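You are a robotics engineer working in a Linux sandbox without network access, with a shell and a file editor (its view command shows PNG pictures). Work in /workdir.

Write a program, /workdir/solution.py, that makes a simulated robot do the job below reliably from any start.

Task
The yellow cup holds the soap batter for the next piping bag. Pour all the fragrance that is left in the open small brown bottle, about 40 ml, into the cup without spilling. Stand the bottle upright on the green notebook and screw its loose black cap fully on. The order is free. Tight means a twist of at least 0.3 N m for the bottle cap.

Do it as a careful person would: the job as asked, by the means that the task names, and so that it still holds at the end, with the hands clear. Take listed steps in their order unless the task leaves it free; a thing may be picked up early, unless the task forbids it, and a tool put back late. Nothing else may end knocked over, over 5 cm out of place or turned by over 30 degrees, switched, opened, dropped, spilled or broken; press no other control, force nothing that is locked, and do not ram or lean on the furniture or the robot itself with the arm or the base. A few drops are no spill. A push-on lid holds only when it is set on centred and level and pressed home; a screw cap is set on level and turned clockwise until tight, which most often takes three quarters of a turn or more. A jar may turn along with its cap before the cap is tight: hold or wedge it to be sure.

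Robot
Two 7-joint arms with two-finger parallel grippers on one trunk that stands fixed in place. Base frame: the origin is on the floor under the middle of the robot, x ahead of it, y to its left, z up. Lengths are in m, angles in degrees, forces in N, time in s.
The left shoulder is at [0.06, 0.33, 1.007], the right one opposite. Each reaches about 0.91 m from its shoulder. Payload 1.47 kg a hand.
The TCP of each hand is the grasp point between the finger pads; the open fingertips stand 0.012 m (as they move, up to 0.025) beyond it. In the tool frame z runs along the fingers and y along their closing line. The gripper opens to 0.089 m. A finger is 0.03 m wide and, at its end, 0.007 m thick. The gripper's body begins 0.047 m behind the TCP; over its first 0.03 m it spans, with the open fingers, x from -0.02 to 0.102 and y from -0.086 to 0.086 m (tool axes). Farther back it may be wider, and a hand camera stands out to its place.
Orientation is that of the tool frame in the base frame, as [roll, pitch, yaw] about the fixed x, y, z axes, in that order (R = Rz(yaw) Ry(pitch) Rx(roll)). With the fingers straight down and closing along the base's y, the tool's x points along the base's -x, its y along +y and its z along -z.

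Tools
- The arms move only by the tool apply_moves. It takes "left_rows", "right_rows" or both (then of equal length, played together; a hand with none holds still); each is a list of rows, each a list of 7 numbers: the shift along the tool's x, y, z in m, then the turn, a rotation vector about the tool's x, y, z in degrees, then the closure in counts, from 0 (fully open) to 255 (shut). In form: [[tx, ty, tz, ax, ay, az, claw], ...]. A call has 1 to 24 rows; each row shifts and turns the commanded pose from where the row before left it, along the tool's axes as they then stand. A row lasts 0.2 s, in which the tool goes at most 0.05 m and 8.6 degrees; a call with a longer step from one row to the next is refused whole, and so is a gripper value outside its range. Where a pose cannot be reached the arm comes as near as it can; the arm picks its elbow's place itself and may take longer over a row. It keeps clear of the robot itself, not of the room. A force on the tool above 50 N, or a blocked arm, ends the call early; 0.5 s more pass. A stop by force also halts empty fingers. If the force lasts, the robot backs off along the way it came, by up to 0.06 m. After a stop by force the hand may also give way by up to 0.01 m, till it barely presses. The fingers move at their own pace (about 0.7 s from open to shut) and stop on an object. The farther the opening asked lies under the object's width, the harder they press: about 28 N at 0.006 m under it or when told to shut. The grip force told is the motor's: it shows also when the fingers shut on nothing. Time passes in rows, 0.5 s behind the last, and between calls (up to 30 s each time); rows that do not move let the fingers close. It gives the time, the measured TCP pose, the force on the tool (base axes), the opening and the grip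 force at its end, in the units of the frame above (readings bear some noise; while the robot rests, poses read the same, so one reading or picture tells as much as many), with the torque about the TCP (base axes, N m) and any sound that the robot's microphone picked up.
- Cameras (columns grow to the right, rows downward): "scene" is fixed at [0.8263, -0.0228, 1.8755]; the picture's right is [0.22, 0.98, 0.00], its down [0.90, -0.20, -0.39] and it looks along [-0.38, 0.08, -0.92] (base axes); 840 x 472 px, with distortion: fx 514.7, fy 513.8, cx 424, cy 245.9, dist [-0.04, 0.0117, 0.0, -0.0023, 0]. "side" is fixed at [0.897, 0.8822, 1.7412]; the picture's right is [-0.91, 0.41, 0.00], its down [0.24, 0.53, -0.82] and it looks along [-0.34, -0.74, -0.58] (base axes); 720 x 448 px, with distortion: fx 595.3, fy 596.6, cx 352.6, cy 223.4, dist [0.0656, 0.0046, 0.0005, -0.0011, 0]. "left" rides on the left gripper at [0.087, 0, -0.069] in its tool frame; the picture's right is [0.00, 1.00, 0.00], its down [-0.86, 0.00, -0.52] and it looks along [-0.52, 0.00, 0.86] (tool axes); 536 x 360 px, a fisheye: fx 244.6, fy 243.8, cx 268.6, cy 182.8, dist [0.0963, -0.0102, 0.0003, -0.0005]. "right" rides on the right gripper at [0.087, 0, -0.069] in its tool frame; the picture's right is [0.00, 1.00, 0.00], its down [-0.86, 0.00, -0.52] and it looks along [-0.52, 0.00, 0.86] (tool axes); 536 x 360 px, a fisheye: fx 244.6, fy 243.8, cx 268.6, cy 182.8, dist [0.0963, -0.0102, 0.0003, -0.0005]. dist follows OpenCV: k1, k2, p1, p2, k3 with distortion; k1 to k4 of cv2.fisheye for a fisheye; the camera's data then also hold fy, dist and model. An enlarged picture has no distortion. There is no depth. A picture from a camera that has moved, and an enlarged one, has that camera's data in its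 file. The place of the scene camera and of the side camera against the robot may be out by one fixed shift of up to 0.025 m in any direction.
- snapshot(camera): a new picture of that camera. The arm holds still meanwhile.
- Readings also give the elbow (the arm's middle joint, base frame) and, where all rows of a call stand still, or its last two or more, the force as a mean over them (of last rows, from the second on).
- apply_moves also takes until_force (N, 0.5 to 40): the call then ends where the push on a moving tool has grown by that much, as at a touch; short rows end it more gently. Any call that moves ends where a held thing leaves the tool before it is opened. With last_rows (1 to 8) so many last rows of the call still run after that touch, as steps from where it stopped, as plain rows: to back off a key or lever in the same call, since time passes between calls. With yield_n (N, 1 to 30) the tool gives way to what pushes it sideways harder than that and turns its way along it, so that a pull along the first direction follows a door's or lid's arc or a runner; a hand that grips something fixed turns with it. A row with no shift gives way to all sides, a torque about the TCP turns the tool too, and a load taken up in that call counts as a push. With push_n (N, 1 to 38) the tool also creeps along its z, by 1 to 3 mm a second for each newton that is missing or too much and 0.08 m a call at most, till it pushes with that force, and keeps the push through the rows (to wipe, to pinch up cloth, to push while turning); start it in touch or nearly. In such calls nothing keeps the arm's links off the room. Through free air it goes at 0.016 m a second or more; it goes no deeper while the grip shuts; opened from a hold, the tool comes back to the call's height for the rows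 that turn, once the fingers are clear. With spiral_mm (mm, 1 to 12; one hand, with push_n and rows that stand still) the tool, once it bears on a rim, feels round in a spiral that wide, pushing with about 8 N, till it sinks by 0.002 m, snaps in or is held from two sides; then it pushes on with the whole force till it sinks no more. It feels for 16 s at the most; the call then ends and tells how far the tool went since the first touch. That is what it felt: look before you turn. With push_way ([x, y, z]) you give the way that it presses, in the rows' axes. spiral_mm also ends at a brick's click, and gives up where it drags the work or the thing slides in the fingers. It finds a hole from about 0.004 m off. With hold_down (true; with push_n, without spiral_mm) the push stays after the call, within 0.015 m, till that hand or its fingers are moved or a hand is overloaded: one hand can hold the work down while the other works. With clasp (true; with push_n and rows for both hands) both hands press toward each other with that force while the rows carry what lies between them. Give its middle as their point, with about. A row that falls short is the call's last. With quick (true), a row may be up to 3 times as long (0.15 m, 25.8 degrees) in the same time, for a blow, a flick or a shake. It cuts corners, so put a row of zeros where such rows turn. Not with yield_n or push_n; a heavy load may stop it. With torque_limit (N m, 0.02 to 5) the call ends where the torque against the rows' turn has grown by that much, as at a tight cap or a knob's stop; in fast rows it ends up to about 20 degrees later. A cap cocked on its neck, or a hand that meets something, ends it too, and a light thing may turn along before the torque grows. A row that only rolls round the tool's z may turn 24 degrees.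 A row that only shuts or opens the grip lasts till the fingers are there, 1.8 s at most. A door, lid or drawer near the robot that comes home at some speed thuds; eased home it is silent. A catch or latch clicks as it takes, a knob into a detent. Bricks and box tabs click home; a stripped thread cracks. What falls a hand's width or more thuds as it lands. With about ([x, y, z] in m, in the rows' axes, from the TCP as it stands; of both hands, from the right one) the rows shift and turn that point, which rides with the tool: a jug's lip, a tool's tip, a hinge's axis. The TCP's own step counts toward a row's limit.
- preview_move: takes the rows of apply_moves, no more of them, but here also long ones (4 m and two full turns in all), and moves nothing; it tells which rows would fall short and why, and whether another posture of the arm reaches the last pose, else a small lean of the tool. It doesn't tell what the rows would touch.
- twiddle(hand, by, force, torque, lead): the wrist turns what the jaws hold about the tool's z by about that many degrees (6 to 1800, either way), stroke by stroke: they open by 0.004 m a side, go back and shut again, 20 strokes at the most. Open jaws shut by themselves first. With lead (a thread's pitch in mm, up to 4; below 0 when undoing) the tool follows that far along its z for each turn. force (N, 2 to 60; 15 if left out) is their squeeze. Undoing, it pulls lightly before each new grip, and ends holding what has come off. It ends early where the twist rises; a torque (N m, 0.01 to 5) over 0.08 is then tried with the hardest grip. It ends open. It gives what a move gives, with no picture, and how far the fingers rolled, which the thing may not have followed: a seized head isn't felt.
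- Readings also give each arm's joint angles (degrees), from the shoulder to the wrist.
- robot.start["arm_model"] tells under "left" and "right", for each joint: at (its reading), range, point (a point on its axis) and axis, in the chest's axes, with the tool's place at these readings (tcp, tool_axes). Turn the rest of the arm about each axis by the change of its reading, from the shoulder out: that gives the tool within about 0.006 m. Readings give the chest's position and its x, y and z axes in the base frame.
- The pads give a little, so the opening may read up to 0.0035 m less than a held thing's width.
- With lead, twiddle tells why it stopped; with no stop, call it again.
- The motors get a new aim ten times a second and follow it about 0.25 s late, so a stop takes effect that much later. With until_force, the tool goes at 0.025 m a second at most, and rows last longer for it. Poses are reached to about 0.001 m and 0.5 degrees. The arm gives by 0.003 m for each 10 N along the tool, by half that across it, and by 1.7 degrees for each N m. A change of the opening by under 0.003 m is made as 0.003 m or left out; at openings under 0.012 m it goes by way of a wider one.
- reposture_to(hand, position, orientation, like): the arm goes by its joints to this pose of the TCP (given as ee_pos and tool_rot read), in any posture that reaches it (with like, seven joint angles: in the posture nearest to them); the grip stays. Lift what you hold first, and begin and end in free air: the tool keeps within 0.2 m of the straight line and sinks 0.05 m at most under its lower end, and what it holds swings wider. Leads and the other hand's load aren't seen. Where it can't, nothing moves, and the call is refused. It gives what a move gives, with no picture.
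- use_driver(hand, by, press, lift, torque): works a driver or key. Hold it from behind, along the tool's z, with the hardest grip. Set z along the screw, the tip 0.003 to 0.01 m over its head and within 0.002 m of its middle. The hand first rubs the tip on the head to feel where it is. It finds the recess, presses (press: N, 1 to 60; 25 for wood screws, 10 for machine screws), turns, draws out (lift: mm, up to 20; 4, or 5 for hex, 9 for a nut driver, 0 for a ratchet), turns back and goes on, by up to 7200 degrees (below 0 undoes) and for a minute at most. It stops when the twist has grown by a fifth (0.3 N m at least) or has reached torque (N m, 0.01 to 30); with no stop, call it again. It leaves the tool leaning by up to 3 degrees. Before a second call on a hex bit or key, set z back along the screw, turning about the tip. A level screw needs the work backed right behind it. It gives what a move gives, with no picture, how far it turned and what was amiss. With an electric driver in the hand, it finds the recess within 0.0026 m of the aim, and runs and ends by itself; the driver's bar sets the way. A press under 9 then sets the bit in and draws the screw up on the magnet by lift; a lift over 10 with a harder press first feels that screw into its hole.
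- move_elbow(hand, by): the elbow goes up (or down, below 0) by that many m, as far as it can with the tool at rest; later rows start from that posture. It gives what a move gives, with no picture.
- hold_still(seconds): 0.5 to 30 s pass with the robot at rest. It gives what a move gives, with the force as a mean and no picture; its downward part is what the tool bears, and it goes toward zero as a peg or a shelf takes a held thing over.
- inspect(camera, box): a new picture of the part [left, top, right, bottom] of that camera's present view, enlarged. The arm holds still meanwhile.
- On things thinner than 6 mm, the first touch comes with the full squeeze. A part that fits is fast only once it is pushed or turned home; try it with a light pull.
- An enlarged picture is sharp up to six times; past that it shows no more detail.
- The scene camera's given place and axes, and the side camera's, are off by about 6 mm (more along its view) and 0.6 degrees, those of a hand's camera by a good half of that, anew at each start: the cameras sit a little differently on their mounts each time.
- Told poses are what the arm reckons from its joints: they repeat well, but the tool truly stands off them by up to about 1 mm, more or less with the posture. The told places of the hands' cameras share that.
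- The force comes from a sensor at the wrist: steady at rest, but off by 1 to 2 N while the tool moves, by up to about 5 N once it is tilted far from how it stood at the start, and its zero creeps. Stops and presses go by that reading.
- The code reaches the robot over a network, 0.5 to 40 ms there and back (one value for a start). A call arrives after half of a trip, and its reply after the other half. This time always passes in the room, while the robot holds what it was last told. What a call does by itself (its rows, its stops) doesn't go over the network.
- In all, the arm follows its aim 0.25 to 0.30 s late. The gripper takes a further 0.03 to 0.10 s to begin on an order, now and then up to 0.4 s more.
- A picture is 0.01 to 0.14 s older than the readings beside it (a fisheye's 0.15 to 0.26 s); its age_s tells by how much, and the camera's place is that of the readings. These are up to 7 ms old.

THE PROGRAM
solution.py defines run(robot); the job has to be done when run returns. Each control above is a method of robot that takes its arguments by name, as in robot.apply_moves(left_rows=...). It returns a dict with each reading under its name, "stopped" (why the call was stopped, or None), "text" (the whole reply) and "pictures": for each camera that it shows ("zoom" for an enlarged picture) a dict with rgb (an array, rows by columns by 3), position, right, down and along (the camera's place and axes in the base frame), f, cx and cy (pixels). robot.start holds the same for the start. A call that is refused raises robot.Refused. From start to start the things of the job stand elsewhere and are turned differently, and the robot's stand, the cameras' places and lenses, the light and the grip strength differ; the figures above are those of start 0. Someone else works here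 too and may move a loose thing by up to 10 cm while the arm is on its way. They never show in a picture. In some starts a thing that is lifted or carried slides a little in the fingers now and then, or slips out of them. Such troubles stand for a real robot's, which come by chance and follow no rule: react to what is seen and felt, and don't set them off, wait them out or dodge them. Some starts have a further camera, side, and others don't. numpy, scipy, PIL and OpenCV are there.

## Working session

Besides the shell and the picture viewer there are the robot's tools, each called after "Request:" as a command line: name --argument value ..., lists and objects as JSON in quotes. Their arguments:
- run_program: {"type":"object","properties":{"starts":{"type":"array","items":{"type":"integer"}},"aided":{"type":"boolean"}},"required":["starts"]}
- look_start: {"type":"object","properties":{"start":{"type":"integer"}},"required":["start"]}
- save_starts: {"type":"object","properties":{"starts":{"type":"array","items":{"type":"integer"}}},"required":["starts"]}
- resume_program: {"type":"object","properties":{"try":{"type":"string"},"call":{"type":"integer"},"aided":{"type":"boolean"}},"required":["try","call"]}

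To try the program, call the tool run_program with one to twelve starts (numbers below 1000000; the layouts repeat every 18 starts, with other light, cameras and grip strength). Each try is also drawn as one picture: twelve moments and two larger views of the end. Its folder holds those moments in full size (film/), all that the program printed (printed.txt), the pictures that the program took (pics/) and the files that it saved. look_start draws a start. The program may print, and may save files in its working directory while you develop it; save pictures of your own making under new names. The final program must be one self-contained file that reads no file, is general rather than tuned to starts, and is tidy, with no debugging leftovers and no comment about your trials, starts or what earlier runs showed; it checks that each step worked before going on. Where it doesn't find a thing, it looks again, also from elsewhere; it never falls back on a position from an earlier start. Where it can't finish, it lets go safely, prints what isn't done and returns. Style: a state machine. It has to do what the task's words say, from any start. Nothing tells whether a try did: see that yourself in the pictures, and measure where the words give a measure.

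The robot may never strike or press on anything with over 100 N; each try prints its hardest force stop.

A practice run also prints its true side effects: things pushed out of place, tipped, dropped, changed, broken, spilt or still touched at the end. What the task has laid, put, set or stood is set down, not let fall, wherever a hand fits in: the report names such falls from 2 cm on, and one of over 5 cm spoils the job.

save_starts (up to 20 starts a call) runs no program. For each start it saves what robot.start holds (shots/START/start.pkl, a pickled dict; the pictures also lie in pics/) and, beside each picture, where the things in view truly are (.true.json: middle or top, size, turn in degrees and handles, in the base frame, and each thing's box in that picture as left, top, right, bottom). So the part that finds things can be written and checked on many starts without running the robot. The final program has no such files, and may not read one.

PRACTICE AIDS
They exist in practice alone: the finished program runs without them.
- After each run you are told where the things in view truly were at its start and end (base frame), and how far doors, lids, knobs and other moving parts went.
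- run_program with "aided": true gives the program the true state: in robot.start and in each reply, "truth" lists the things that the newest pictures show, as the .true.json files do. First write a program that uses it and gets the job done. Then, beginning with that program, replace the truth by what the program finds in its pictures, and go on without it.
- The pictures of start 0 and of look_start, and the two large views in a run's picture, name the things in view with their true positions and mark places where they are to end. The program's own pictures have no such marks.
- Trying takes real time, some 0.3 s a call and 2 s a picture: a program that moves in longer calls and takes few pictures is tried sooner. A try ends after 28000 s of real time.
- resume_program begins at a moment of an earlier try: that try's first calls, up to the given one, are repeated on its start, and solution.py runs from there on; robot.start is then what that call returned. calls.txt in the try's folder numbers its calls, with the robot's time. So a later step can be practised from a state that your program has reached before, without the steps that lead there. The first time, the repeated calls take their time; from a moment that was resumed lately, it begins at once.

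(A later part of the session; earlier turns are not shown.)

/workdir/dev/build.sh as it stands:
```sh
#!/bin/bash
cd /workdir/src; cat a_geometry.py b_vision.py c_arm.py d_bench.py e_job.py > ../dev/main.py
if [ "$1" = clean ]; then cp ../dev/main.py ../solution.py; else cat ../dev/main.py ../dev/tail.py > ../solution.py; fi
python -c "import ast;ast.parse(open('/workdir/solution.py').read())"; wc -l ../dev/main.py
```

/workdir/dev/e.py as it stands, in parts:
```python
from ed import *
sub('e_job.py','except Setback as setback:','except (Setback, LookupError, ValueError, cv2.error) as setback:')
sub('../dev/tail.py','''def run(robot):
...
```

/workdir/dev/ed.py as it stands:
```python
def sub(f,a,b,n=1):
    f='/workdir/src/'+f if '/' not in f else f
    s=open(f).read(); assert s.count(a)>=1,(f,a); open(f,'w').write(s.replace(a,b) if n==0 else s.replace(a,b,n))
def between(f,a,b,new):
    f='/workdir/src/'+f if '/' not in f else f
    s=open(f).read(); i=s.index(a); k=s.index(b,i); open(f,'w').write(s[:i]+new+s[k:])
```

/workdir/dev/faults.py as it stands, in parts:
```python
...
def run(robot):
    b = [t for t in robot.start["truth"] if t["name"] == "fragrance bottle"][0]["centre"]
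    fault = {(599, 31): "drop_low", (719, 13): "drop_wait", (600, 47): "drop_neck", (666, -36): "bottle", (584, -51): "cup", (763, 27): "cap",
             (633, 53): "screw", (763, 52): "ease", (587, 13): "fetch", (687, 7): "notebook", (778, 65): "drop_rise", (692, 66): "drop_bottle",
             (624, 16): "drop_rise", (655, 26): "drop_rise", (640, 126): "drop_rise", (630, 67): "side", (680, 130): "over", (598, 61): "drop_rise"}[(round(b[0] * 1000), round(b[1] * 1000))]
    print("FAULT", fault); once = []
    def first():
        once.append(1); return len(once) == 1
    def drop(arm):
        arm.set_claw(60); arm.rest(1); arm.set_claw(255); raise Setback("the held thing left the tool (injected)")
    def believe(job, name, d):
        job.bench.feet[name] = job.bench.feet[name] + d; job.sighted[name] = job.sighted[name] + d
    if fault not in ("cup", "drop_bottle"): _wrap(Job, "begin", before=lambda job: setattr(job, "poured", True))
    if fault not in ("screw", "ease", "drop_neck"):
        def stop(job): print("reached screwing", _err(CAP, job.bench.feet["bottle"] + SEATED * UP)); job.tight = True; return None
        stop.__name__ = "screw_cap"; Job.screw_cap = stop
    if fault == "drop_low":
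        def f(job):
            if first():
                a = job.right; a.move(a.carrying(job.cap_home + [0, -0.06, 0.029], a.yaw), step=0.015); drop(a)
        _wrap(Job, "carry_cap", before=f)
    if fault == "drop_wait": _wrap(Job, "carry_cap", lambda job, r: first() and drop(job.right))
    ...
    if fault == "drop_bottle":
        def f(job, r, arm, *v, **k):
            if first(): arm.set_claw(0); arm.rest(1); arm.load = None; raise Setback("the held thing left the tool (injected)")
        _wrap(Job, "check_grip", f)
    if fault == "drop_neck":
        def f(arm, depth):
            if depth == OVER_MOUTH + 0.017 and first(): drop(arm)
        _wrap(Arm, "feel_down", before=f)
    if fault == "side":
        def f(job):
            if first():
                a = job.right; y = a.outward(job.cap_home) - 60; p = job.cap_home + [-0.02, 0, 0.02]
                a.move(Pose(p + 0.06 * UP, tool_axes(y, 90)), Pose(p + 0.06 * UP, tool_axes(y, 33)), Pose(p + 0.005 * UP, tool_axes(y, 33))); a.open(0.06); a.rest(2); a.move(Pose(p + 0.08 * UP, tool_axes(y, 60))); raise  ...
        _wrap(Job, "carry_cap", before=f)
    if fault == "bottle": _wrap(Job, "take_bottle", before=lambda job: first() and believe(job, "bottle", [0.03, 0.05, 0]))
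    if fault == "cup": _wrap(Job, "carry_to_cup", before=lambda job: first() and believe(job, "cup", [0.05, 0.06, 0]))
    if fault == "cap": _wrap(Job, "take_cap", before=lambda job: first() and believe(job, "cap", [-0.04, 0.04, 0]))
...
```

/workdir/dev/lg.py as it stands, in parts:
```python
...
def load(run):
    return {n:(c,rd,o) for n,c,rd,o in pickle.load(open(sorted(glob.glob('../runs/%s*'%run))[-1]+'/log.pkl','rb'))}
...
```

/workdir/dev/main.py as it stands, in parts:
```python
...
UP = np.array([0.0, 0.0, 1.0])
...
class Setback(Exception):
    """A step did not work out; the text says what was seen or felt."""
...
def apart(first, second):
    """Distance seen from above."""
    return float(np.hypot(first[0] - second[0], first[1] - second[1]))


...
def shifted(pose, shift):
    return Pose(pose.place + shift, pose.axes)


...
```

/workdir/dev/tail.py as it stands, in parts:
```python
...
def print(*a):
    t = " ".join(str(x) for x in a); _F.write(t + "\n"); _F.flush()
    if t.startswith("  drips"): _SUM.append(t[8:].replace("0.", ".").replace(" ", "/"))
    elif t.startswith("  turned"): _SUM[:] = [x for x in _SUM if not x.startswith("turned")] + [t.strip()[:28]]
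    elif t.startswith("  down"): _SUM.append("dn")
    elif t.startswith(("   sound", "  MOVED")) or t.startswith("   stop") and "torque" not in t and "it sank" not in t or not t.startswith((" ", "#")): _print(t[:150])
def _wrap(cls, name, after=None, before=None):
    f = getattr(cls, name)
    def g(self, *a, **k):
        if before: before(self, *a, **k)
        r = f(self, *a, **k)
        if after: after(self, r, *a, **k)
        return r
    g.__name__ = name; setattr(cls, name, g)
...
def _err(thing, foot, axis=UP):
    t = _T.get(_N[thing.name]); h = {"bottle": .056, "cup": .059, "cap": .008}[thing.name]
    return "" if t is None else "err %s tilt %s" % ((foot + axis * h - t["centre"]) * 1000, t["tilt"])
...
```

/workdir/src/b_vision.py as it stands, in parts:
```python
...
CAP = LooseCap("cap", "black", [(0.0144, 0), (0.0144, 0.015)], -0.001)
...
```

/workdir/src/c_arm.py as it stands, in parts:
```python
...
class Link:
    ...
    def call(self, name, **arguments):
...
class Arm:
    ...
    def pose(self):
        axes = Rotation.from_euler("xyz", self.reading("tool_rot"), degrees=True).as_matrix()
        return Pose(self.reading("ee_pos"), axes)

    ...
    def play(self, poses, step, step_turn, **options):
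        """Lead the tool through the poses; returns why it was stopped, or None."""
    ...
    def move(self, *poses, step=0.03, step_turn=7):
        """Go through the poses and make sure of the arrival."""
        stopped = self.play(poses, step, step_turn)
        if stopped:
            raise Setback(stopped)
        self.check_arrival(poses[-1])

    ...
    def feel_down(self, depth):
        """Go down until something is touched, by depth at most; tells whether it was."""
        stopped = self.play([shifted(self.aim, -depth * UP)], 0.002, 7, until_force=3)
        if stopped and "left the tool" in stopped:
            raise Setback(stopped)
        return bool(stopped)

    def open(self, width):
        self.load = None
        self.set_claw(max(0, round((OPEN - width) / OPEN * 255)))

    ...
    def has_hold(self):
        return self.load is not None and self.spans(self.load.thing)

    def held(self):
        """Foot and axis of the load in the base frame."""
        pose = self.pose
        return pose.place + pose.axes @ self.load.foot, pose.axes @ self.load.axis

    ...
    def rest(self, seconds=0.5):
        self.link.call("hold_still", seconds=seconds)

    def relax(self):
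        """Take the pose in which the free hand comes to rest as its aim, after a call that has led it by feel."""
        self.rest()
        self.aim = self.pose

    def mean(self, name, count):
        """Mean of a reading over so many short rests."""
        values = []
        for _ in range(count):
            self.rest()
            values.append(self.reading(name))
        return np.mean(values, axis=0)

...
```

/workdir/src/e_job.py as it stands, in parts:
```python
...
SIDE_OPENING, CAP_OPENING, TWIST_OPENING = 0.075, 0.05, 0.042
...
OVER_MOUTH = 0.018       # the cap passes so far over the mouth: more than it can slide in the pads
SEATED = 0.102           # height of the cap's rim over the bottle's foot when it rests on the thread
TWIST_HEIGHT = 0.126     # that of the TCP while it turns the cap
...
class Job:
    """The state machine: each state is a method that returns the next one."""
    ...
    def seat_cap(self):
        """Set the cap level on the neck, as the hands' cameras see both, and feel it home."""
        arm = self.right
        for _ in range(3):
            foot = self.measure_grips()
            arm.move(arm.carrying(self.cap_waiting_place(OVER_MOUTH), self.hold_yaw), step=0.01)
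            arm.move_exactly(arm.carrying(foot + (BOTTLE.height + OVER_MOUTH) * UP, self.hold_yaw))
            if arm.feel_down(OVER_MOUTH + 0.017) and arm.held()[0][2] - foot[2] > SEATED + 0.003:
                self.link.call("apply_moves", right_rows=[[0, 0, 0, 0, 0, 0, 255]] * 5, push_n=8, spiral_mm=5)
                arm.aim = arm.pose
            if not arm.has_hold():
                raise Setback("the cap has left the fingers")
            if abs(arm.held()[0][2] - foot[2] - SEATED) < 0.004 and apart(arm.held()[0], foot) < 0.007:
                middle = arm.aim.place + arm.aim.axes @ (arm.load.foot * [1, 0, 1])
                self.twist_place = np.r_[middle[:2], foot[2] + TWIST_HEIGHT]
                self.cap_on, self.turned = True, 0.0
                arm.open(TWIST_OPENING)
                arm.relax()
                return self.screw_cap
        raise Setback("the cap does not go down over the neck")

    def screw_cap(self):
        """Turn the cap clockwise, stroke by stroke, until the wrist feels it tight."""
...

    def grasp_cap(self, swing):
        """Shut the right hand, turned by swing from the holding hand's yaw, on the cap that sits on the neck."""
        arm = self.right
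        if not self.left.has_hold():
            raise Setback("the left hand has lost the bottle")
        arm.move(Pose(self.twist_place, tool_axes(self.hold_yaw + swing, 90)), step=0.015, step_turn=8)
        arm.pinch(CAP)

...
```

Request:
run_program --starts '[141,142,143,144,145,146,147,148,149,150,151,152]'

```text
start 141: the program ran to its end; ended at 304 s after 247 calls; force stops 0; side effects: none; picture: runs/047_start141/film.png
truly, at the start (base frame, m): fragrance bottle middle [0.692, 0.066, 0.956], turned 153.0 degrees; plastic cup middle [0.675, 0.233, 0.959], turned -115.0 degrees; notebook middle [0.562, -0.248, 0.906], turned -45.0 degrees; bottle cap middle [0.55, 0.05, 0.908], turned -90.0 degrees
truly, at the end (base frame, m): fragrance bottle middle [0.564, -0.258, 0.969], turned 116.0 degrees; plastic cup middle [0.675, 0.233, 0.959], turned -115.0 degrees; notebook middle [0.562, -0.248, 0.906], turned -45.0 degrees; bottle cap middle [0.564, -0.258, 1.02], turned -78.0 degrees; silicone spatula middle [0.587, -0.58, 0.904], turned -6.0 degrees; teaspoon middle [0.63, -0.47, 0.907], turned -15.0 degrees
truly, parts that move: tare key slides from 0 (shut) to 2 (open) mm: -0 at the start, -0 to -0 on the way, -0 at the end; yellow clip bar turns from 0 (shut) to 60 (open) degrees: 52 at the start, 52 to 52 on the way, 52 at the end; yellow clip hook turns from 0 (shut) to 20 (open) degrees: -0 at the start, -0 to -0 on the way, -0 at the end; top right unit drawer slides from 0 (shut) to 475 (open) mm: 0 at the start, 0 to 0 on the way, 0 at the end
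The cap is tight at 0.42 N m, after 351 degrees.
The job is done.
cpu 17 dn dn

start 142: the program ran to its end; ended at 294 s after 236 calls; force stops 0; side effects: none; picture: runs/047_start142/film.png
truly, at the start (base frame, m): fragrance bottle middle [0.687, 0.007, 0.956], turned -162.0 degrees; plastic cup middle [0.593, 0.141, 0.959], turned -167.0 degrees; notebook middle [0.498, -0.312, 0.906], turned -157.0 degrees; bottle cap middle [0.5, 0.0, 0.908], turned -90.0 degrees
truly, at the end (base frame, m): fragrance bottle middle [0.499, -0.322, 0.969], turned 159.0 degrees; plastic cup middle [0.593, 0.141, 0.959], turned -167.0 degrees; notebook middle [0.498, -0.312, 0.906], turned -157.0 degrees; bottle cap middle [0.499, -0.322, 1.02], turned -80.0 degrees; teaspoon middle [0.58, -0.52, 0.907], turned -15.0 degrees; silicone spatula middle [0.537, -0.63, 0.904], turned -6.0 degrees
truly, parts that move: tare key slides from 0 (shut) to 2 (open) mm: -0 at the start, -0 to -0 on the way, -0 at the end; yellow clip bar turns from 0 (shut) to 60 (open) degrees: 52 at the start, 52 to 52 on the way, 52 at the end; yellow clip hook turns from 0 (shut) to 20 (open) degrees: -0 at the start, -0 to -0 on the way, -0 at the end; top right unit drawer slides from 0 (shut) to 475 (open) mm: 0 at the start, 0 to 0 on the way, 0 at the end
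The cap is tight at 0.43 N m, after 353 degrees.
The job is done.
cpu 15 dn dn

start 143: the program ran to its end; ended at 293 s after 243 calls; force stops 0; side effects: none; picture: runs/047_start143/film.png
truly, at the start (base frame, m): fragrance bottle middle [0.584, -0.051, 0.956], turned 69.0 degrees; plastic cup middle [0.588, 0.147, 0.959], turned 78.0 degrees; notebook middle [0.555, -0.218, 0.906], turned 93.0 degrees; bottle cap middle [0.5, 0.0, 0.908], turned -90.0 degrees
truly, at the end (base frame, m): fragrance bottle middle [0.557, -0.222, 0.969], turned 52.0 degrees; plastic cup middle [0.588, 0.147, 0.959], turned 78.0 degrees; notebook middle [0.555, -0.218, 0.906], turned 93.0 degrees; teaspoon middle [0.58, -0.52, 0.907], turned -15.0 degrees; bottle cap middle [0.557, -0.222, 1.02], turned -79.0 degrees; silicone spatula middle [0.537, -0.63, 0.904], turned -6.0 degrees
truly, parts that move: tare key slides from 0 (shut) to 2 (open) mm: -0 at the start, -0 to -0 on the way, -0 at the end; yellow clip bar turns from 0 (shut) to 60 (open) degrees: 52 at the start, 52 to 52 on the way, 52 at the end; yellow clip hook turns from 0 (shut) to 20 (open) degrees: -0 at the start, -0 to -0 on the way, -0 at the end
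The cap is tight at 0.42 N m, after 352 degrees.
The job is done.
cpu 15 dn dn

start 144: the program ran to its end; ended at 292 s after 236 calls; force stops 0; side effects: none; picture: runs/047_start144/film.png
truly, at the start (base frame, m): fragrance bottle middle [0.763, 0.027, 0.956], turned -143.0 degrees; plastic cup middle [0.662, 0.186, 0.959], turned 84.0 degrees; notebook middle [0.615, -0.152, 0.906], turned -7.0 degrees
truly, at the end (base frame, m): fragrance bottle middle [0.618, -0.154, 0.969], turned 175.0 degrees; plastic cup middle [0.662, 0.186, 0.959], turned 84.0 degrees; notebook middle [0.615, -0.152, 0.906], turned -7.0 degrees; silicone spatula middle [0.588, -0.58, 0.904], turned -6.0 degrees; teaspoon middle [0.63, -0.47, 0.907], turned -15.0 degrees
truly, parts that move: tare key slides from 0 (shut) to 2 (open) mm: -0 at the start, -0 to -0 on the way, -0 at the end; yellow clip bar turns from 0 (shut) to 60 (open) degrees: 52 at the start, 52 to 52 on the way, 52 at the end; yellow clip hook turns from 0 (shut) to 20 (open) degrees: -0 at the start, -0 to -0 on the way, -0 at the end
The cap is tight at 0.43 N m, after 352 degrees.
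The job is done.
cpu 14 dn dn

start 145: the program ran to its end; ended at 301 s after 238 calls; force stops 0; side effects: none; picture: runs/047_start145/film.png
truly, at the start (base frame, m): fragrance bottle middle [0.587, 0.013, 0.956], turned 63.0 degrees; plastic cup middle [0.602, 0.108, 0.959], turned -22.0 degrees; notebook middle [0.498, -0.361, 0.906], turned -28.0 degrees; bottle cap middle [0.5, -0.05, 0.908], turned -90.0 degrees
truly, at the end (base frame, m): fragrance bottle middle [0.496, -0.362, 0.969], turned 6.0 degrees; plastic cup middle [0.602, 0.108, 0.959], turned -22.0 degrees; notebook middle [0.498, -0.361, 0.906], turned -28.0 degrees; bottle cap middle [0.496, -0.362, 1.02], turned -80.0 degrees; teaspoon middle [0.58, -0.57, 0.907], turned -15.0 degrees; silicone spatula middle [0.538, -0.68, 0.904], turned -6.0 degrees
truly, parts that move: tare key slides from 0 (shut) to 2 (open) mm: -0 at the start, -0 to -0 on the way, -0 at the end; yellow clip bar turns from 0 (shut) to 60 (open) degrees: 52 at the start, 52 to 52 on the way, 52 at the end; yellow clip hook turns from 0 (shut) to 20 (open) degrees: -0 at the start, -0 to -0 on the way, -0 at the end; top right unit drawer slides from 0 (shut) to 475 (open) mm: 0 at the start, 0 to 0 on the way, 0 at the end
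The cap is tight at 0.41 N m, after 352 degrees.
The job is done.
cpu 14 dn dn

start 146: the program ran to its end; ended at 307 s after 250 calls; force stops 0; side effects: none; picture: runs/047_start146/film.png
truly, at the start (base frame, m): fragrance bottle middle [0.633, 0.053, 0.956], turned 16.0 degrees; plastic cup middle [0.637, 0.31, 0.959], turned -178.0 degrees; notebook middle [0.582, -0.232, 0.906], turned -5.0 degrees; bottle cap middle [0.5, 0.05, 0.908], turned -90.0 degrees
truly, at the end (base frame, m): fragrance bottle middle [0.579, -0.236, 0.969], turned -19.0 degrees; plastic cup middle [0.637, 0.31, 0.959], turned -178.0 degrees; notebook middle [0.582, -0.232, 0.906], turned -5.0 degrees; silicone spatula middle [0.537, -0.58, 0.904], turned -6.0 degrees; teaspoon middle [0.58, -0.47, 0.907], turned -15.0 degrees; bottle cap middle [0.579, -0.236, 1.02], turned -84.0 degrees
truly, parts that move: tare key slides from 0 (shut) to 2 (open) mm: -0 at the start, -0 to -0 on the way, -0 at the end; yellow clip bar turns from 0 (shut) to 60 (open) degrees: 52 at the start, 52 to 52 on the way, 52 at the end; yellow clip hook turns from 0 (shut) to 20 (open) degrees: -0 at the start, -0 to -0 on the way, -0 at the end
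The cap is tight at 0.43 N m, after 356 degrees.
The job is done.
cpu 14 dn dn

start 147: the program ran to its end; ended at 413 s after 322 calls; force stops 0; side effects: none; picture: runs/047_start147/film.png
truly, at the start (base frame, m): fragrance bottle middle [0.763, 0.052, 0.956], turned 107.0 degrees; plastic cup middle [0.666, 0.301, 0.959], turned 48.0 degrees; notebook middle [0.534, -0.226, 0.906], turned -51.0 degrees; bottle cap middle [0.55, 0.05, 0.908], turned -90.0 degrees
truly, at the end (base frame, m): fragrance bottle middle [0.532, -0.231, 0.969], turned 53.0 degrees; plastic cup middle [0.666, 0.301, 0.959], turned 48.0 degrees; notebook middle [0.534, -0.226, 0.906], turned -51.0 degrees; bottle cap middle [0.532, -0.231, 1.02], turned -82.0 degrees; silicone spatula middle [0.587, -0.58, 0.904], turned -6.0 degrees; teaspoon middle [0.63, -0.47, 0.907], turned -15.0 degrees
truly, parts that move: tare key slides from 0 (shut) to 2 (open) mm: -0 at the start, -0 to -0 on the way, -0 at the end; yellow clip bar turns from 0 (shut) to 60 (open) degrees: 52 at the start, 52 to 52 on the way, 52 at the end; yellow clip hook turns from 0 (shut) to 20 (open) degrees: -0 at the start, -0 to -0 on the way, -0 at the end; left bench cupboard door turns from 0 (shut) to 108 (open) degrees: 0 at the start, 0 to 0 on the way, 0 at the end; top right unit drawer slides from 0 (shut) to 475 (open) mm: 0 at the start, 0 to 0 on the way, 0 at the end
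screw_cap: the right hand fell short of its pose
The cap is tight at 0.42 N m, after 352 degrees.
The job is done.
cpu 17 dn dn dn dn SP dn dn

start 148: the program ran to its end; ended at 323 s after 261 calls; force stops 0; side effects: none; picture: runs/047_start148/film.png
truly, at the start (base frame, m): fragrance bottle middle [0.624, 0.016, 0.956], turned 159.0 degrees; plastic cup middle [0.575, 0.141, 0.959], turned 20.0 degrees; notebook middle [0.499, -0.324, 0.906], turned 8.0 degrees; bottle cap middle [0.45, 0.0, 0.908], turned -90.0 degrees
truly, at the end (base frame, m): fragrance bottle middle [0.499, -0.327, 0.969], turned 121.0 degrees; plastic cup middle [0.575, 0.141, 0.959], turned 20.0 degrees; notebook middle [0.499, -0.324, 0.906], turned 8.0 degrees; bottle cap middle [0.499, -0.327, 1.02], turned -80.0 degrees; teaspoon middle [0.53, -0.52, 0.907], turned -15.0 degrees; silicone spatula middle [0.488, -0.63, 0.904], turned -6.0 degrees
truly, parts that move: yellow clip bar turns from 0 (shut) to 60 (open) degrees: 52 at the start, 52 to 52 on the way, 52 at the end; tare key slides from 0 (shut) to 2 (open) mm: -0 at the start, -0 to -0 on the way, -0 at the end; yellow clip hook turns from 0 (shut) to 20 (open) degrees: -0 at the start, -0 to -0 on the way, -0 at the end; top right unit drawer slides from 0 (shut) to 475 (open) mm: 0 at the start, 0 to 0 on the way, 0 at the end
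The cap is tight at 0.41 N m, after 353 degrees.
The job is done.
cpu 16 dn dn dn dn

start 149: the program ran to its end; ended at 292 s after 232 calls; force stops 0; side effects: none; picture: runs/047_start149/film.png
truly, at the start (base frame, m): fragrance bottle middle [0.655, 0.026, 0.956], turned -179.0 degrees; plastic cup middle [0.666, 0.197, 0.959], turned -30.0 degrees; notebook middle [0.531, -0.137, 0.906], turned 99.0 degrees; bottle cap middle [0.55, 0.0, 0.908], turned -90.0 degrees
truly, at the end (base frame, m): fragrance bottle middle [0.533, -0.138, 0.969], turned 149.0 degrees; plastic cup middle [0.666, 0.197, 0.959], turned -30.0 degrees; notebook middle [0.531, -0.137, 0.906], turned 99.0 degrees; silicone spatula middle [0.587, -0.63, 0.904], turned -6.0 degrees; teaspoon middle [0.63, -0.52, 0.907], turned -15.0 degrees; bottle cap middle [0.533, -0.138, 1.02], turned -82.0 degrees
truly, parts that move: tare key slides from 0 (shut) to 2 (open) mm: -0 at the start, -0 to -0 on the way, -0 at the end; yellow clip bar turns from 0 (shut) to 60 (open) degrees: 52 at the start, 52 to 52 on the way, 52 at the end; yellow clip hook turns from 0 (shut) to 20 (open) degrees: -0 at the start, -0 to -0 on the way, -0 at the end
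The cap is tight at 0.41 N m, after 352 degrees.
The job is done.
cpu 13 dn dn dn

start 150: the program ran to its end; ended at 302 s after 243 calls; force stops 0; side effects: none; picture: runs/047_start150/film.png
truly, at the start (base frame, m): fragrance bottle middle [0.64, 0.126, 0.956], turned -167.0 degrees; plastic cup middle [0.591, 0.396, 0.959], turned -97.0 degrees; notebook middle [0.516, -0.147, 0.906], turned -3.0 degrees; bottle cap middle [0.5, 0.05, 0.908], turned -90.0 degrees
truly, at the end (base frame, m): fragrance bottle middle [0.512, -0.155, 0.969], turned 162.0 degrees; plastic cup middle [0.591, 0.396, 0.959], turned -97.0 degrees; notebook middle [0.516, -0.147, 0.906], turned -3.0 degrees; silicone spatula middle [0.538, -0.58, 0.904], turned -6.0 degrees; teaspoon middle [0.58, -0.47, 0.907], turned -15.0 degrees; bottle cap middle [0.512, -0.155, 1.02], turned -80.0 degrees
truly, parts that move: yellow clip bar turns from 0 (shut) to 60 (open) degrees: 52 at the start, 52 to 52 on the way, 52 at the end; tare key slides from 0 (shut) to 2 (open) mm: -0 at the start, -0 to -0 on the way, -0 at the end; yellow clip hook turns from 0 (shut) to 20 (open) degrees: -0 at the start, -0 to -0 on the way, -0 at the end
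The cap is tight at 0.42 N m, after 352 degrees.
The job is done.
cpu 14 dn SP dn

start 151: the program ran to its end; ended at 318 s after 263 calls; force stops 0; side effects: none; picture: runs/047_start151/film.png
truly, at the start (base frame, m): fragrance bottle middle [0.63, 0.067, 0.956], turned -62.0 degrees; plastic cup middle [0.598, 0.305, 0.959], turned 89.0 degrees; notebook middle [0.566, -0.316, 0.906], turned -40.0 degrees
truly, at the end (base frame, m): fragrance bottle middle [0.573, -0.323, 0.969], turned -89.0 degrees; plastic cup middle [0.598, 0.305, 0.959], turned 89.0 degrees; notebook middle [0.566, -0.316, 0.906], turned -40.0 degrees; bottle cap middle [0.573, -0.323, 1.02], turned -81.0 degrees; teaspoon middle [0.58, -0.52, 0.907], turned -15.0 degrees; silicone spatula middle [0.537, -0.63, 0.904], turned -6.0 degrees
truly, parts that move: yellow clip bar turns from 0 (shut) to 60 (open) degrees: 52 at the start, 52 to 52 on the way, 52 at the end; tare key slides from 0 (shut) to 2 (open) mm: -0 at the start, -0 to -0 on the way, -0 at the end; yellow clip hook turns from 0 (shut) to 20 (open) degrees: -0 at the start, -0 to -0 on the way, -0 at the end; left bench cupboard door turns from 0 (shut) to 108 (open) degrees: 0 at the start, 0 to 0 on the way, 0 at the end; top right unit drawer slides from 0 (shut) to 475 (open) mm: 0 at the start, 0 to 0 on the way, 0 at the end
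The cap is tight at 0.43 N m, after 353 degrees.
The job is done.
cpu 16 dn dn dn dn

start 152: the program ran to its end; ended at 302 s after 251 calls; force stops 0; side effects: none; picture: runs/047_start152/film.png
truly, at the start (base frame, m): fragrance bottle middle [0.68, 0.13, 0.956], turned -68.0 degrees; plastic cup middle [0.652, 0.276, 0.959], turned -126.0 degrees; notebook middle [0.536, -0.241, 0.906], turned -96.0 degrees; bottle cap middle [0.55, 0.05, 0.908], turned -90.0 degrees
truly, at the end (base frame, m): fragrance bottle middle [0.532, -0.25, 0.969], turned -111.0 degrees; plastic cup middle [0.652, 0.276, 0.959], turned -126.0 degrees; notebook middle [0.536, -0.241, 0.906], turned -96.0 degrees; bottle cap middle [0.532, -0.25, 1.02], turned -79.0 degrees; silicone spatula middle [0.588, -0.58, 0.904], turned -6.0 degrees; teaspoon middle [0.63, -0.47, 0.907], turned -15.0 degrees
truly, parts that move: yellow clip bar turns from 0 (shut) to 60 (open) degrees: 52 at the start, 52 to 52 on the way, 52 at the end; yellow clip hook turns from 0 (shut) to 20 (open) degrees: -0 at the start, -0 to -0 on the way, -0 at the end; tare key slides from 0 (shut) to 2 (open) mm: -0 at the start, -0 to -0 on the way, -0 at the end; top right unit drawer slides from 0 (shut) to 475 (open) mm: 0 at the start, 0 to 0 on the way, 0 at the end
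The cap is tight at 0.42 N m, after 352 degrees.
The job is done.
cpu 15 dn dn
```

```bash
cd /workdir; cp dev/main.py dev/fallback_047.py; cat runs/047_start147/trace.txt; grep -n "spiral\|cap fit\|feel" runs/047_start150/trace.txt
```

```text
# begin 0 t 0.0
# recover 0 t 0.0
# survey 4 t 15.8
  find cap scene  False
# take_bottle 13 t 23.9
  confirm bottle 
  confirm bottle 
  confirm bottle 
  height 0.8995 True [-2.2 -2.1  1.3] 0.85
  confirm bottle 
# carry_to_cup 34 t 43.3
  grip 37 l [-45.2   0.0  23.3] 20  w 0.0473
  grip 41 l [-60.4   0.4  28.9] 20  w 0.0456
  feel True z 0.9673 foot 0.9007
  down {'cup': [669, 302, 899], 'cap': [550, 53, 899], 'bottle': [666, 150, 899]}
  confirm bottle 
# carry_to_cup 50 t 60.3
  grip 53 l [-43.9  -0.0  23.5] 20  w 0.0456
  grip 57 l [-58.0  -0.4  25.7] 20  w 0.0456
  feel True z 0.9642 foot 0.9009
  down {'cup': [669, 302, 899], 'cap': [550, 53, 899], 'bottle': [558, 288, 899]}
  confirm bottle 
# carry_to_cup 66 t 76.5
  grip 69 l [-58.9   0.1  27.1] 20  w 0.0459
  feel True z 0.9655 foot 0.9009
  down {'cup': [669, 302, 899], 'cap': [550, 53, 899], 'bottle': [582, 362, 899]}
  confirm bottle 
# carry_to_cup 78 t 88.8
  grip 81 l [-45.0  -0.0  24.2] 20  w 0.0459
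# pour 82 t 91.0
  confirm cup 
# carry_to_notebook 114 t 133.6
  feel True z 0.9630 foot 0.9124
  down {'cup': [665, 301, 899], 'cap': [550, 53, 899], 'bottle': [532, -229, 912]}
# recover 145 t 164.0
# survey 151 t 172.0
  find cap scene  False
# take_cap 155 t 174.4
  confirm cap  [ 0.0  0.0 10.0]
  feel True z 0.9229 
# carry_cap 173 t 196.0
# hold_bottle 175 t 203.6
  confirm bottle 
  confirm bottle 
  confirm bottle 
# seat_cap 192 t 221.8
  grip 198 l [-44.7   0.8  18.5] 15  w 0.0462
  cap fit (array([0.8, 1.2, 0.5]), '1.00 0.61')
  grip 198 r [ 1.1  1.2 26.5] 90  w 0.0289
  feel True z 1.0511 foot 1.0246
  spiral None [0.5364, -0.2273, 1.0415] [-6.7, 5.7, 7.5] [0.0055, 0.0005, 0.0002] 254.4
# screw_cap 206 t 257.4
screw_cap: the right hand fell short of its pose
# recover 207 t 258.9
  feel True z 0.9612 foot 0.9132
  down {'bottle': [532, -230, 912], 'cup': [668, 305, 899]}
# survey 222 t 282.7
  find cap scene False True
# reach_over_cap 230 t 285.6
# hold_bottle 234 t 293.9
  confirm bottle 
  confirm bottle 
  confirm bottle 
# screw_cap 252 t 313.7
  turn 70 [ 0.0 -1.0  0.3] [ 0.0 -5.0  3.0]
  turn 140 [ 0.7 -2.4  0.6] [-8.0 -1.0  4.0]
  turn 210 [ 0.0 -0.6  0.7] [ 2.0 -4.0  3.0]
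  turn 280 [0.0 0.0 0.4] [ 0.0 -2.0  3.0]
   stop 289 stopped in row 17 (right hand): the torque grew by the amount asked; the commanded pose is
  turn 338 [0.2 0.4 0.9] [ -1.0   0.0 -15.0]
  turn 343 [ 0.0 -0.5  0.5] [ 3.0  2.0 24.0]
  turn 348 [ 0.0 -0.5  0.6] [ 3.0  0.0 36.0]
  turn 351 [-0.4 -0.4  0.8] [ 1.0 -5.0 40.0]
  turn 352 [-0.2 -0.6  0.7] [ 4.0 -3.0 43.0]
The cap is tight at 0.42 N m, after 352 degrees.
# recover 304 t 389.3
  feel True z 0.9617 foot 0.9126
  down {'bottle': [532, -230, 912], 'cup': [668, 305, 899]}
# survey 319 t 411.4
The job is done.
cpu 17 dn dn dn dn SP dn dn
20:  feel True z 0.9619 foot 0.9122
27:  feel True z 0.9224 
35:  cap fit (array([-3.4,  0.6,  0.9]), '0.91 0.59')
37:  feel True z 1.0507 foot 1.0238
38:  spiral stopped in row 5 (right hand): it sank and bears again, or is held from two sides; the commanded pose is now the measured one [0.5122, -0.1517, 1.0408] [0.9, 0.0, 1.2] [-0.0047, 0.0013, -0.0098] 204.6
52:  feel True z 0.9596 foot 0.9117
```

View /workdir/runs/047_start147/film.png

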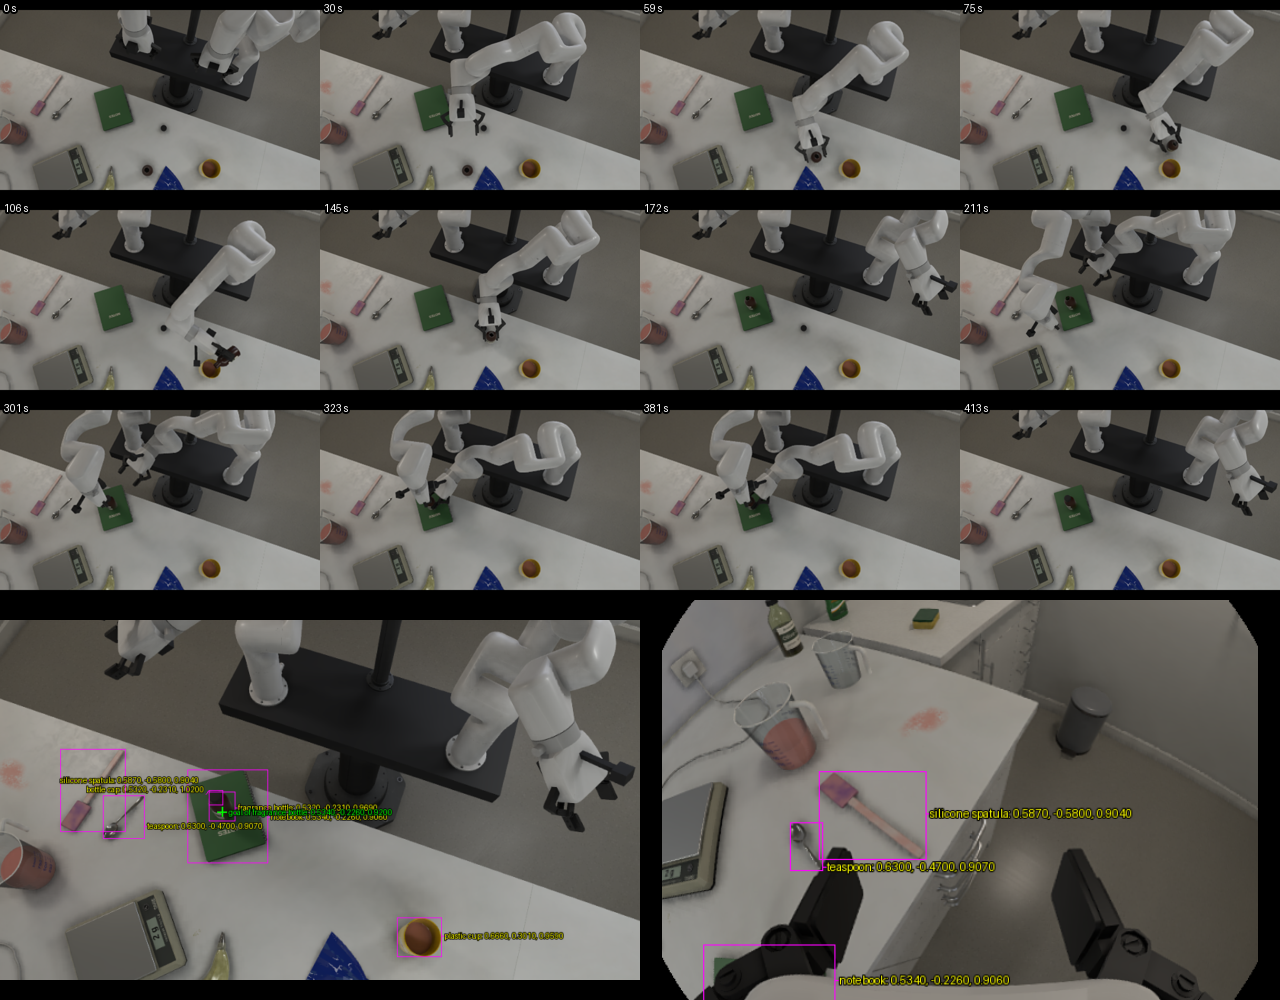

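```bash
cd /workdir; sed -n 196,212p runs/047_start147/calls.txt | cut -c1-420; ls runs/047_start147; grep -h "feel True.*foot 1.0\|spiral" runs/04[1457]*/trace.txt | cut -c1-220 | sort | uniq -c | sort -k6 | tail -50
```

```text
196 227.9 s apply_moves
197 229.0 s hold_still
198 229.0 s snapshot
199 230.2 s apply_moves
200 231.7 s apply_moves
201 232.7 s hold_still
202 233.5 s apply_moves
203 236.4 s apply_moves
204 254.4 s apply_moves
205 256.4 s apply_moves
206 257.4 s hold_still
207 258.9 s apply_moves
208 259.7 s apply_moves
209 261.9 s apply_moves
210 262.7 s apply_moves
211 263.8 s apply_moves
212 265.0 s apply_moves
calls.txt
film
film.png
log.pkl
pics
printed.txt
solution.py
trace.txt
      1   spiral None [0.5364, -0.2273, 1.0415] [-6.7, 5.7, 7.5] [0.0055, 0.0005, 0.0002] 254.4
      1   spiral stopped in row 5 (right hand): it sank and bears again, or is held from two sides; the commanded pose is now the measured one [0.5122, -0.1517, 1.0408] [0.9, 0.0, 1.2] [-0.0047, 0.0013, -0.0098] 204.6
      1   spiral stopped in row 5 (right hand): it sank and bears again, or is held from two sides; the commanded pose is now the measured one [0.55, -0.3099, 1.0382] [0.1, -1.0, 0.7] [-0.002, 0.0021, -0.0096] 237.9
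      1 cpu 10 dn spiral dn
      1 cpu 11 dn dn dn spiral dn
      1   feel True z 1.0413 foot 1.0127
      1   feel True z 1.0405 foot 1.0133
      1   feel True z 1.0410 foot 1.0133
      1   feel True z 1.0409 foot 1.0134
      1   feel True z 1.0410 foot 1.0134
      1   feel True z 1.0412 foot 1.0138
      1   feel True z 1.0351 foot 1.0140
      1   feel True z 1.0405 foot 1.0140
      1   feel True z 1.0406 foot 1.0141
      1   feel True z 1.0381 foot 1.0144
      1   feel True z 1.0402 foot 1.0144
      1   feel True z 1.0399 foot 1.0146
      1   feel True z 1.0410 foot 1.0146
      1   feel True z 1.0405 foot 1.0149
      1   feel True z 1.0402 foot 1.0150
      1   feel True z 1.0410 foot 1.0150
      1   feel True z 1.0411 foot 1.0150
      1   feel True z 1.0420 foot 1.0150
      1   feel True z 1.0413 foot 1.0153
      1   feel True z 1.0410 foot 1.0154
      1   feel True z 1.0412 foot 1.0154
      1   feel True z 1.0412 foot 1.0155
      1   feel True z 1.0415 foot 1.0156
      1   feel True z 1.0415 foot 1.0157
      1   feel True z 1.0504 foot 1.0233
      1   feel True z 1.0507 foot 1.0238
      1   feel True z 1.0511 foot 1.0246
      1   feel True z 1.0507 foot 1.0250
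      1   feel True z 1.0517 foot 1.0250
      1   feel True z 1.0481 foot 1.0252
```

```bash
cd /workdir; cat > solution.py <<'E'
import numpy as np
def run(robot):
    def show(tag, r):
        print(tag, r["time_s"], r["stopped"], r["right_ee_pos"], r["right_tool_rot"], r["right_contact_force"], r["right_gripper_width"])
    print(robot.start["right_ee_pos"], robot.start["right_contact_force"], robot.start["stopped"])
    r = robot.apply_moves(right_rows=[[0, 0, 0, 0, 0, 0, 255]] * 5, push_n=8, spiral_mm=5); show("spiral", r); print(r["text"][:700])
    show("open", robot.apply_moves(right_rows=[[0, 0, 0, 0, 0, 0, 135]]))
    show("rest", robot.hold_still(seconds=0.5))
    show("zero", robot.apply_moves(right_rows=[[0, 0, 0, 0, 0, 0, 135]]))
    show("tiny", robot.apply_moves(right_rows=[[0, 0, -0.001, 0, 0, 0, 135]]))
    show("turn", robot.apply_moves(right_rows=[[0, 0, 0, 0, 0, -7, 135]] * 3))
    show("rest", robot.hold_still(seconds=0.5))
E
```

```text
(no output)
```

Request:
resume_program --try "047_start147" --call 203

```text
start 147: the program ran to its end; ended at 261 s after 7 calls; force stops 0; side effects: fragrance is still touched; picture: runs/048_start147/film.png
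truly, at the start (base frame, m): fragrance bottle middle [0.763, 0.052, 0.956], turned 107.0 degrees; plastic cup middle [0.666, 0.301, 0.959], turned 48.0 degrees; notebook middle [0.534, -0.226, 0.906], turned -51.0 degrees; bottle cap middle [0.55, 0.05, 0.908], turned -90.0 degrees
truly, at the end (base frame, m): fragrance bottle middle [0.532, -0.23, 0.969], turned 54.0 degrees; plastic cup middle [0.666, 0.301, 0.959], turned 48.0 degrees; notebook middle [0.534, -0.226, 0.906], turned -51.0 degrees; bottle cap middle [0.532, -0.23, 1.023], turned -91.0 degrees; teaspoon middle [0.63, -0.47, 0.907], turned -15.0 degrees; tare key middle [0.812, -0.299, 0.935], slid to -0.0 (shut 0.0, open 0.002); star nozzle middle [0.819, -0.11, 0.909], turned -163.0 degrees; silicone spatula middle [0.587, -0.58, 0.904], turned -6.0 degrees; digital scale middle [0.911, -0.313, 0.921], turned -135.0 degrees
truly, parts that move: tare key slides from 0 (shut) to 2 (open) mm: -0 at the start, -0 to -0 on the way, -0 at the end; yellow clip bar turns from 0 (shut) to 60 (open) degrees: 52 at the start, 52 to 52 on the way, 52 at the end; yellow clip hook turns from 0 (shut) to 20 (open) degrees: -0 at the start, -0 to -0 on the way, -0 at the end; left bench cupboard door turns from 0 (shut) to 108 (open) degrees: 0 at the start, 0 to 0 on the way, 0 at the end; top right unit drawer slides from 0 (shut) to 475 (open) mm: 0 at the start, 0 to 0 on the way, 0 at the end
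[0.5309, -0.2277, 1.0509] [0.2, 0.2, 1.0] stopped in row 12 (right hand): the force on the tool changed by as much as was asked; the commanded pose now lies on the row's line, as far along as the tool got
spiral 254.4 None [0.5362, -0.2275, 1.0416] [-179.5, 0.2, -22.1] [-6.7, 5.7, 7.5] 0.0289
time_s: 254.4
left_ee_pos: [0.5311, -0.2249, 0.9618]
left_tool_rot: [-178.4, -74.3, -23.1]
left_contact_force: [9.8, -4.0, -0.8]
left_mean force: [3.78, -0.79, -0.69]
left_moment: [0.33, 0.25, 0.08]
left_gripper_width: 0.0462
left_grip_force: 27.3
left_joint angles: [37.3, 32.1, 23.4, 99.7, -122.2, 46.2, 128.4]
left_elbow: [0.204, 0.1938, 1.23]
right_ee_pos: [0.5362, -0.2275, 1.0416]
right_tool_rot: [-179.5, 0.2, -22.1]
right_contact_force: [-6.7, 5.7, 7.5]
right_mean force: [-1.37, -0.68, 7.87]
right_moment: [0.12, 0.25, -0.02]
right_gripper_width: 0.0289
right_grip_force: 28.0
right_joint angles: [20.7, 1.5, -9.0, 103.0, 0.8, 75.5, 33.6]
right_elbow: [0.119, -0.317, 1.2992]
right joints al
open 256.4 None [0.5349, -0.2269, 1.0413] [-179.8, 0.4, -22.1] [0.2, -0.2, 0.1] 0.0422
rest 257.4 None [0.5349, -0.2269, 1.0413] [-179.8, 0.3, -22.1] [0.1, -0.2, 0.2] 0.0422
zero 258.1 None [0.5349, -0.2269, 1.0413] [-179.8, 0.3, -22.1] [0.2, -0.2, 0.1] 0.0422
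tiny 258.9 None [0.5385, -0.2325, 1.038] [179.8, 0.0, -22.6] [-0.1, -0.1, 0.2] 0.0422
turn 260.1 None [0.5386, -0.2326, 1.038] [179.8, 0.0, -1.3] [0.1, 0.2, 0.3] 0.0422
rest 261.1 None [0.5386, -0.2325, 1.038] [179.8, 0.0, -1.5] [0.1, 0.1, 0.4] 0.0422
```

```bash
cd /workdir/dev; python - <<'E'
from ed import *
between('c_arm.py','    def relax(self):','    def mean(','''    def relax(self):
        """Rise a little and take the pose reached as the aim, after a call that may have left the two apart."""
        self.play([shifted(self.aim, 0.005 * UP)], 0.01, 7)
        self.rest()
        self.aim = self.pose

''')
sub('c_arm.py','''    def open(self, width):''','''    def feel_round(self):
        """Lead the load round on the rim that it bears on, till it sinks."""
        rows = [[0, 0, 0, 0, 0, 0, self.claw]] * 5
        self.link.call("apply_moves", **{self.hand + "_rows": rows}, push_n=8, spiral_mm=5)
        self.aim = self.pose

    def open(self, width):''')
between('e_job.py','            if arm.feel_down(OVER_MOUTH + 0.017)','        raise Setback("the cap does not go down','''            arm.feel_down(OVER_MOUTH + 0.017)
            for try_again in (lambda: arm.feel_down(0.017), arm.feel_round):
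                if arm.has_hold() and arm.held()[0][2] - foot[2] > SEATED + 0.003:
                    try_again()
            if not arm.has_hold():
                raise Setback("the cap has left the fingers")
            if abs(arm.held()[0][2] - foot[2] - SEATED) < 0.004 and apart(arm.held()[0], foot) < 0.007:
                middle = arm.aim.place + arm.aim.axes @ (arm.load.foot * [1, 0, 1])
                self.twist_place = np.r_[middle[:2], foot[2] + TWIST_HEIGHT]
                self.cap_on, self.turned = True, 0.0
                arm.open(TWIST_OPENING)
            arm.relax()
            if self.cap_on:
                return self.screw_cap
''')
E
grep -n "def seat_cap" -A26 ../src/e_job.py
```

```text
267:    def seat_cap(self):
268-        """Set the cap level on the neck, as the hands' cameras see both, and feel it home."""
269-        arm = self.right
270-        for _ in range(3):
271-            foot = self.measure_grips()
272-            arm.move(arm.carrying(self.cap_waiting_place(OVER_MOUTH), self.hold_yaw), step=0.01)
273-            arm.move_exactly(arm.carrying(foot + (BOTTLE.height + OVER_MOUTH) * UP, self.hold_yaw))
274-            arm.feel_down(OVER_MOUTH + 0.017)
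275-            for try_again in (lambda: arm.feel_down(0.017), arm.feel_round):
276-                if arm.has_hold() and arm.held()[0][2] - foot[2] > SEATED + 0.003:
277-                    try_again()
278-            if not arm.has_hold():
279-                raise Setback("the cap has left the fingers")
280-            if abs(arm.held()[0][2] - foot[2] - SEATED) < 0.004 and apart(arm.held()[0], foot) < 0.007:
281-                middle = arm.aim.place + arm.aim.axes @ (arm.load.foot * [1, 0, 1])
282-                self.twist_place = np.r_[middle[:2], foot[2] + TWIST_HEIGHT]
283-                self.cap_on, self.turned = True, 0.0
284-                arm.open(TWIST_OPENING)
285-            arm.relax()
286-            if self.cap_on:
287-                return self.screw_cap
288-        raise Setback("the cap does not go down over the neck")
289-
290-    def screw_cap(self):
291-        """Turn the cap clockwise, stroke by stroke, until the wrist feels it tight."""
292-        arm = self.right
293-        for _ in range(12):
```

```bash
cd /workdir/dev; python - <<'E'
from ed import *
between('e_job.py','            arm.feel_down(OVER_MOUTH + 0.017)','        raise Setback("the cap does not go down','''            if self.lower_cap(foot):
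                middle = arm.aim.place + arm.aim.axes @ (arm.load.foot * [1, 0, 1])
                self.twist_place = np.r_[middle[:2], foot[2] + TWIST_HEIGHT]
                self.cap_on, self.turned = True, 0.0
                arm.open(TWIST_OPENING)
                arm.relax()
                return self.screw_cap
            arm.relax()
''')
sub('e_job.py','''    def grasp_cap(self, swing):''','''    def lower_cap(self, foot):
        """Let the cap down over the neck of the bottle at foot, feeling round if it stays on the rim; True if it sits."""
        arm = self.right

        def over_seat():
            if not arm.has_hold():
                raise Setback("the cap has left the fingers")
            return arm.held()[0][2] - foot[2] - SEATED

        for _ in range(2):
            if over_seat() > 0.003:
                arm.feel_down(over_seat() + 0.008)
        if over_seat() > 0.003:
            arm.feel_round()
        return abs(over_seat()) < 0.004 and apart(arm.held()[0], foot) < 0.007

    def grasp_cap(self, swing):''')
sub('e_job.py','''Let the cap down over the neck of the bottle at foot, feeling round if it stays on the rim; True if it sits.''','''Let the cap down over the neck, feeling round if it stays on the rim; tells whether it sits.''')
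s=open('faults.py').read()
s=s.replace('if depth == OVER_MOUTH + 0.017 and first(): drop(arm)','if arm.pose.place[2] > 1.03 and first(): drop(arm)')
s=s.replace('(680, 130): "over", (598, 61): "drop_rise"','(680, 130): "off4", (598, 61): "off10"')
s=s.replace('("screw", "ease", "drop_neck")','("screw", "ease", "drop_neck", "off4", "off10")')
s=s.replace('    if fault == "side":','''    if fault in ("off4", "off10"):
        def f(job, foot):
            if first(): a = job.right; a.move(shifted(a.aim, a.aim.axes[:, 1] * int(fault[3:]) / 1000), step=0.005)
        _wrap(Job, "lower_cap", before=f)
        def stop(job, *a, **k): print("reached turning", _err(CAP, job.left.held()[0] + SEATED * UP)); job.tight = True; job.right.open(TWIST_OPENING); raise Setback("enough")
        Job.turn_cap = stop
    if fault == "side":''')
open('faults.py','w').write(s)
E
./build.sh; cat faults.py >> ../solution.py; python -c "import ast;ast.parse(open('/workdir/solution.py').read())"
```

```text
1766 ../dev/main.py
```

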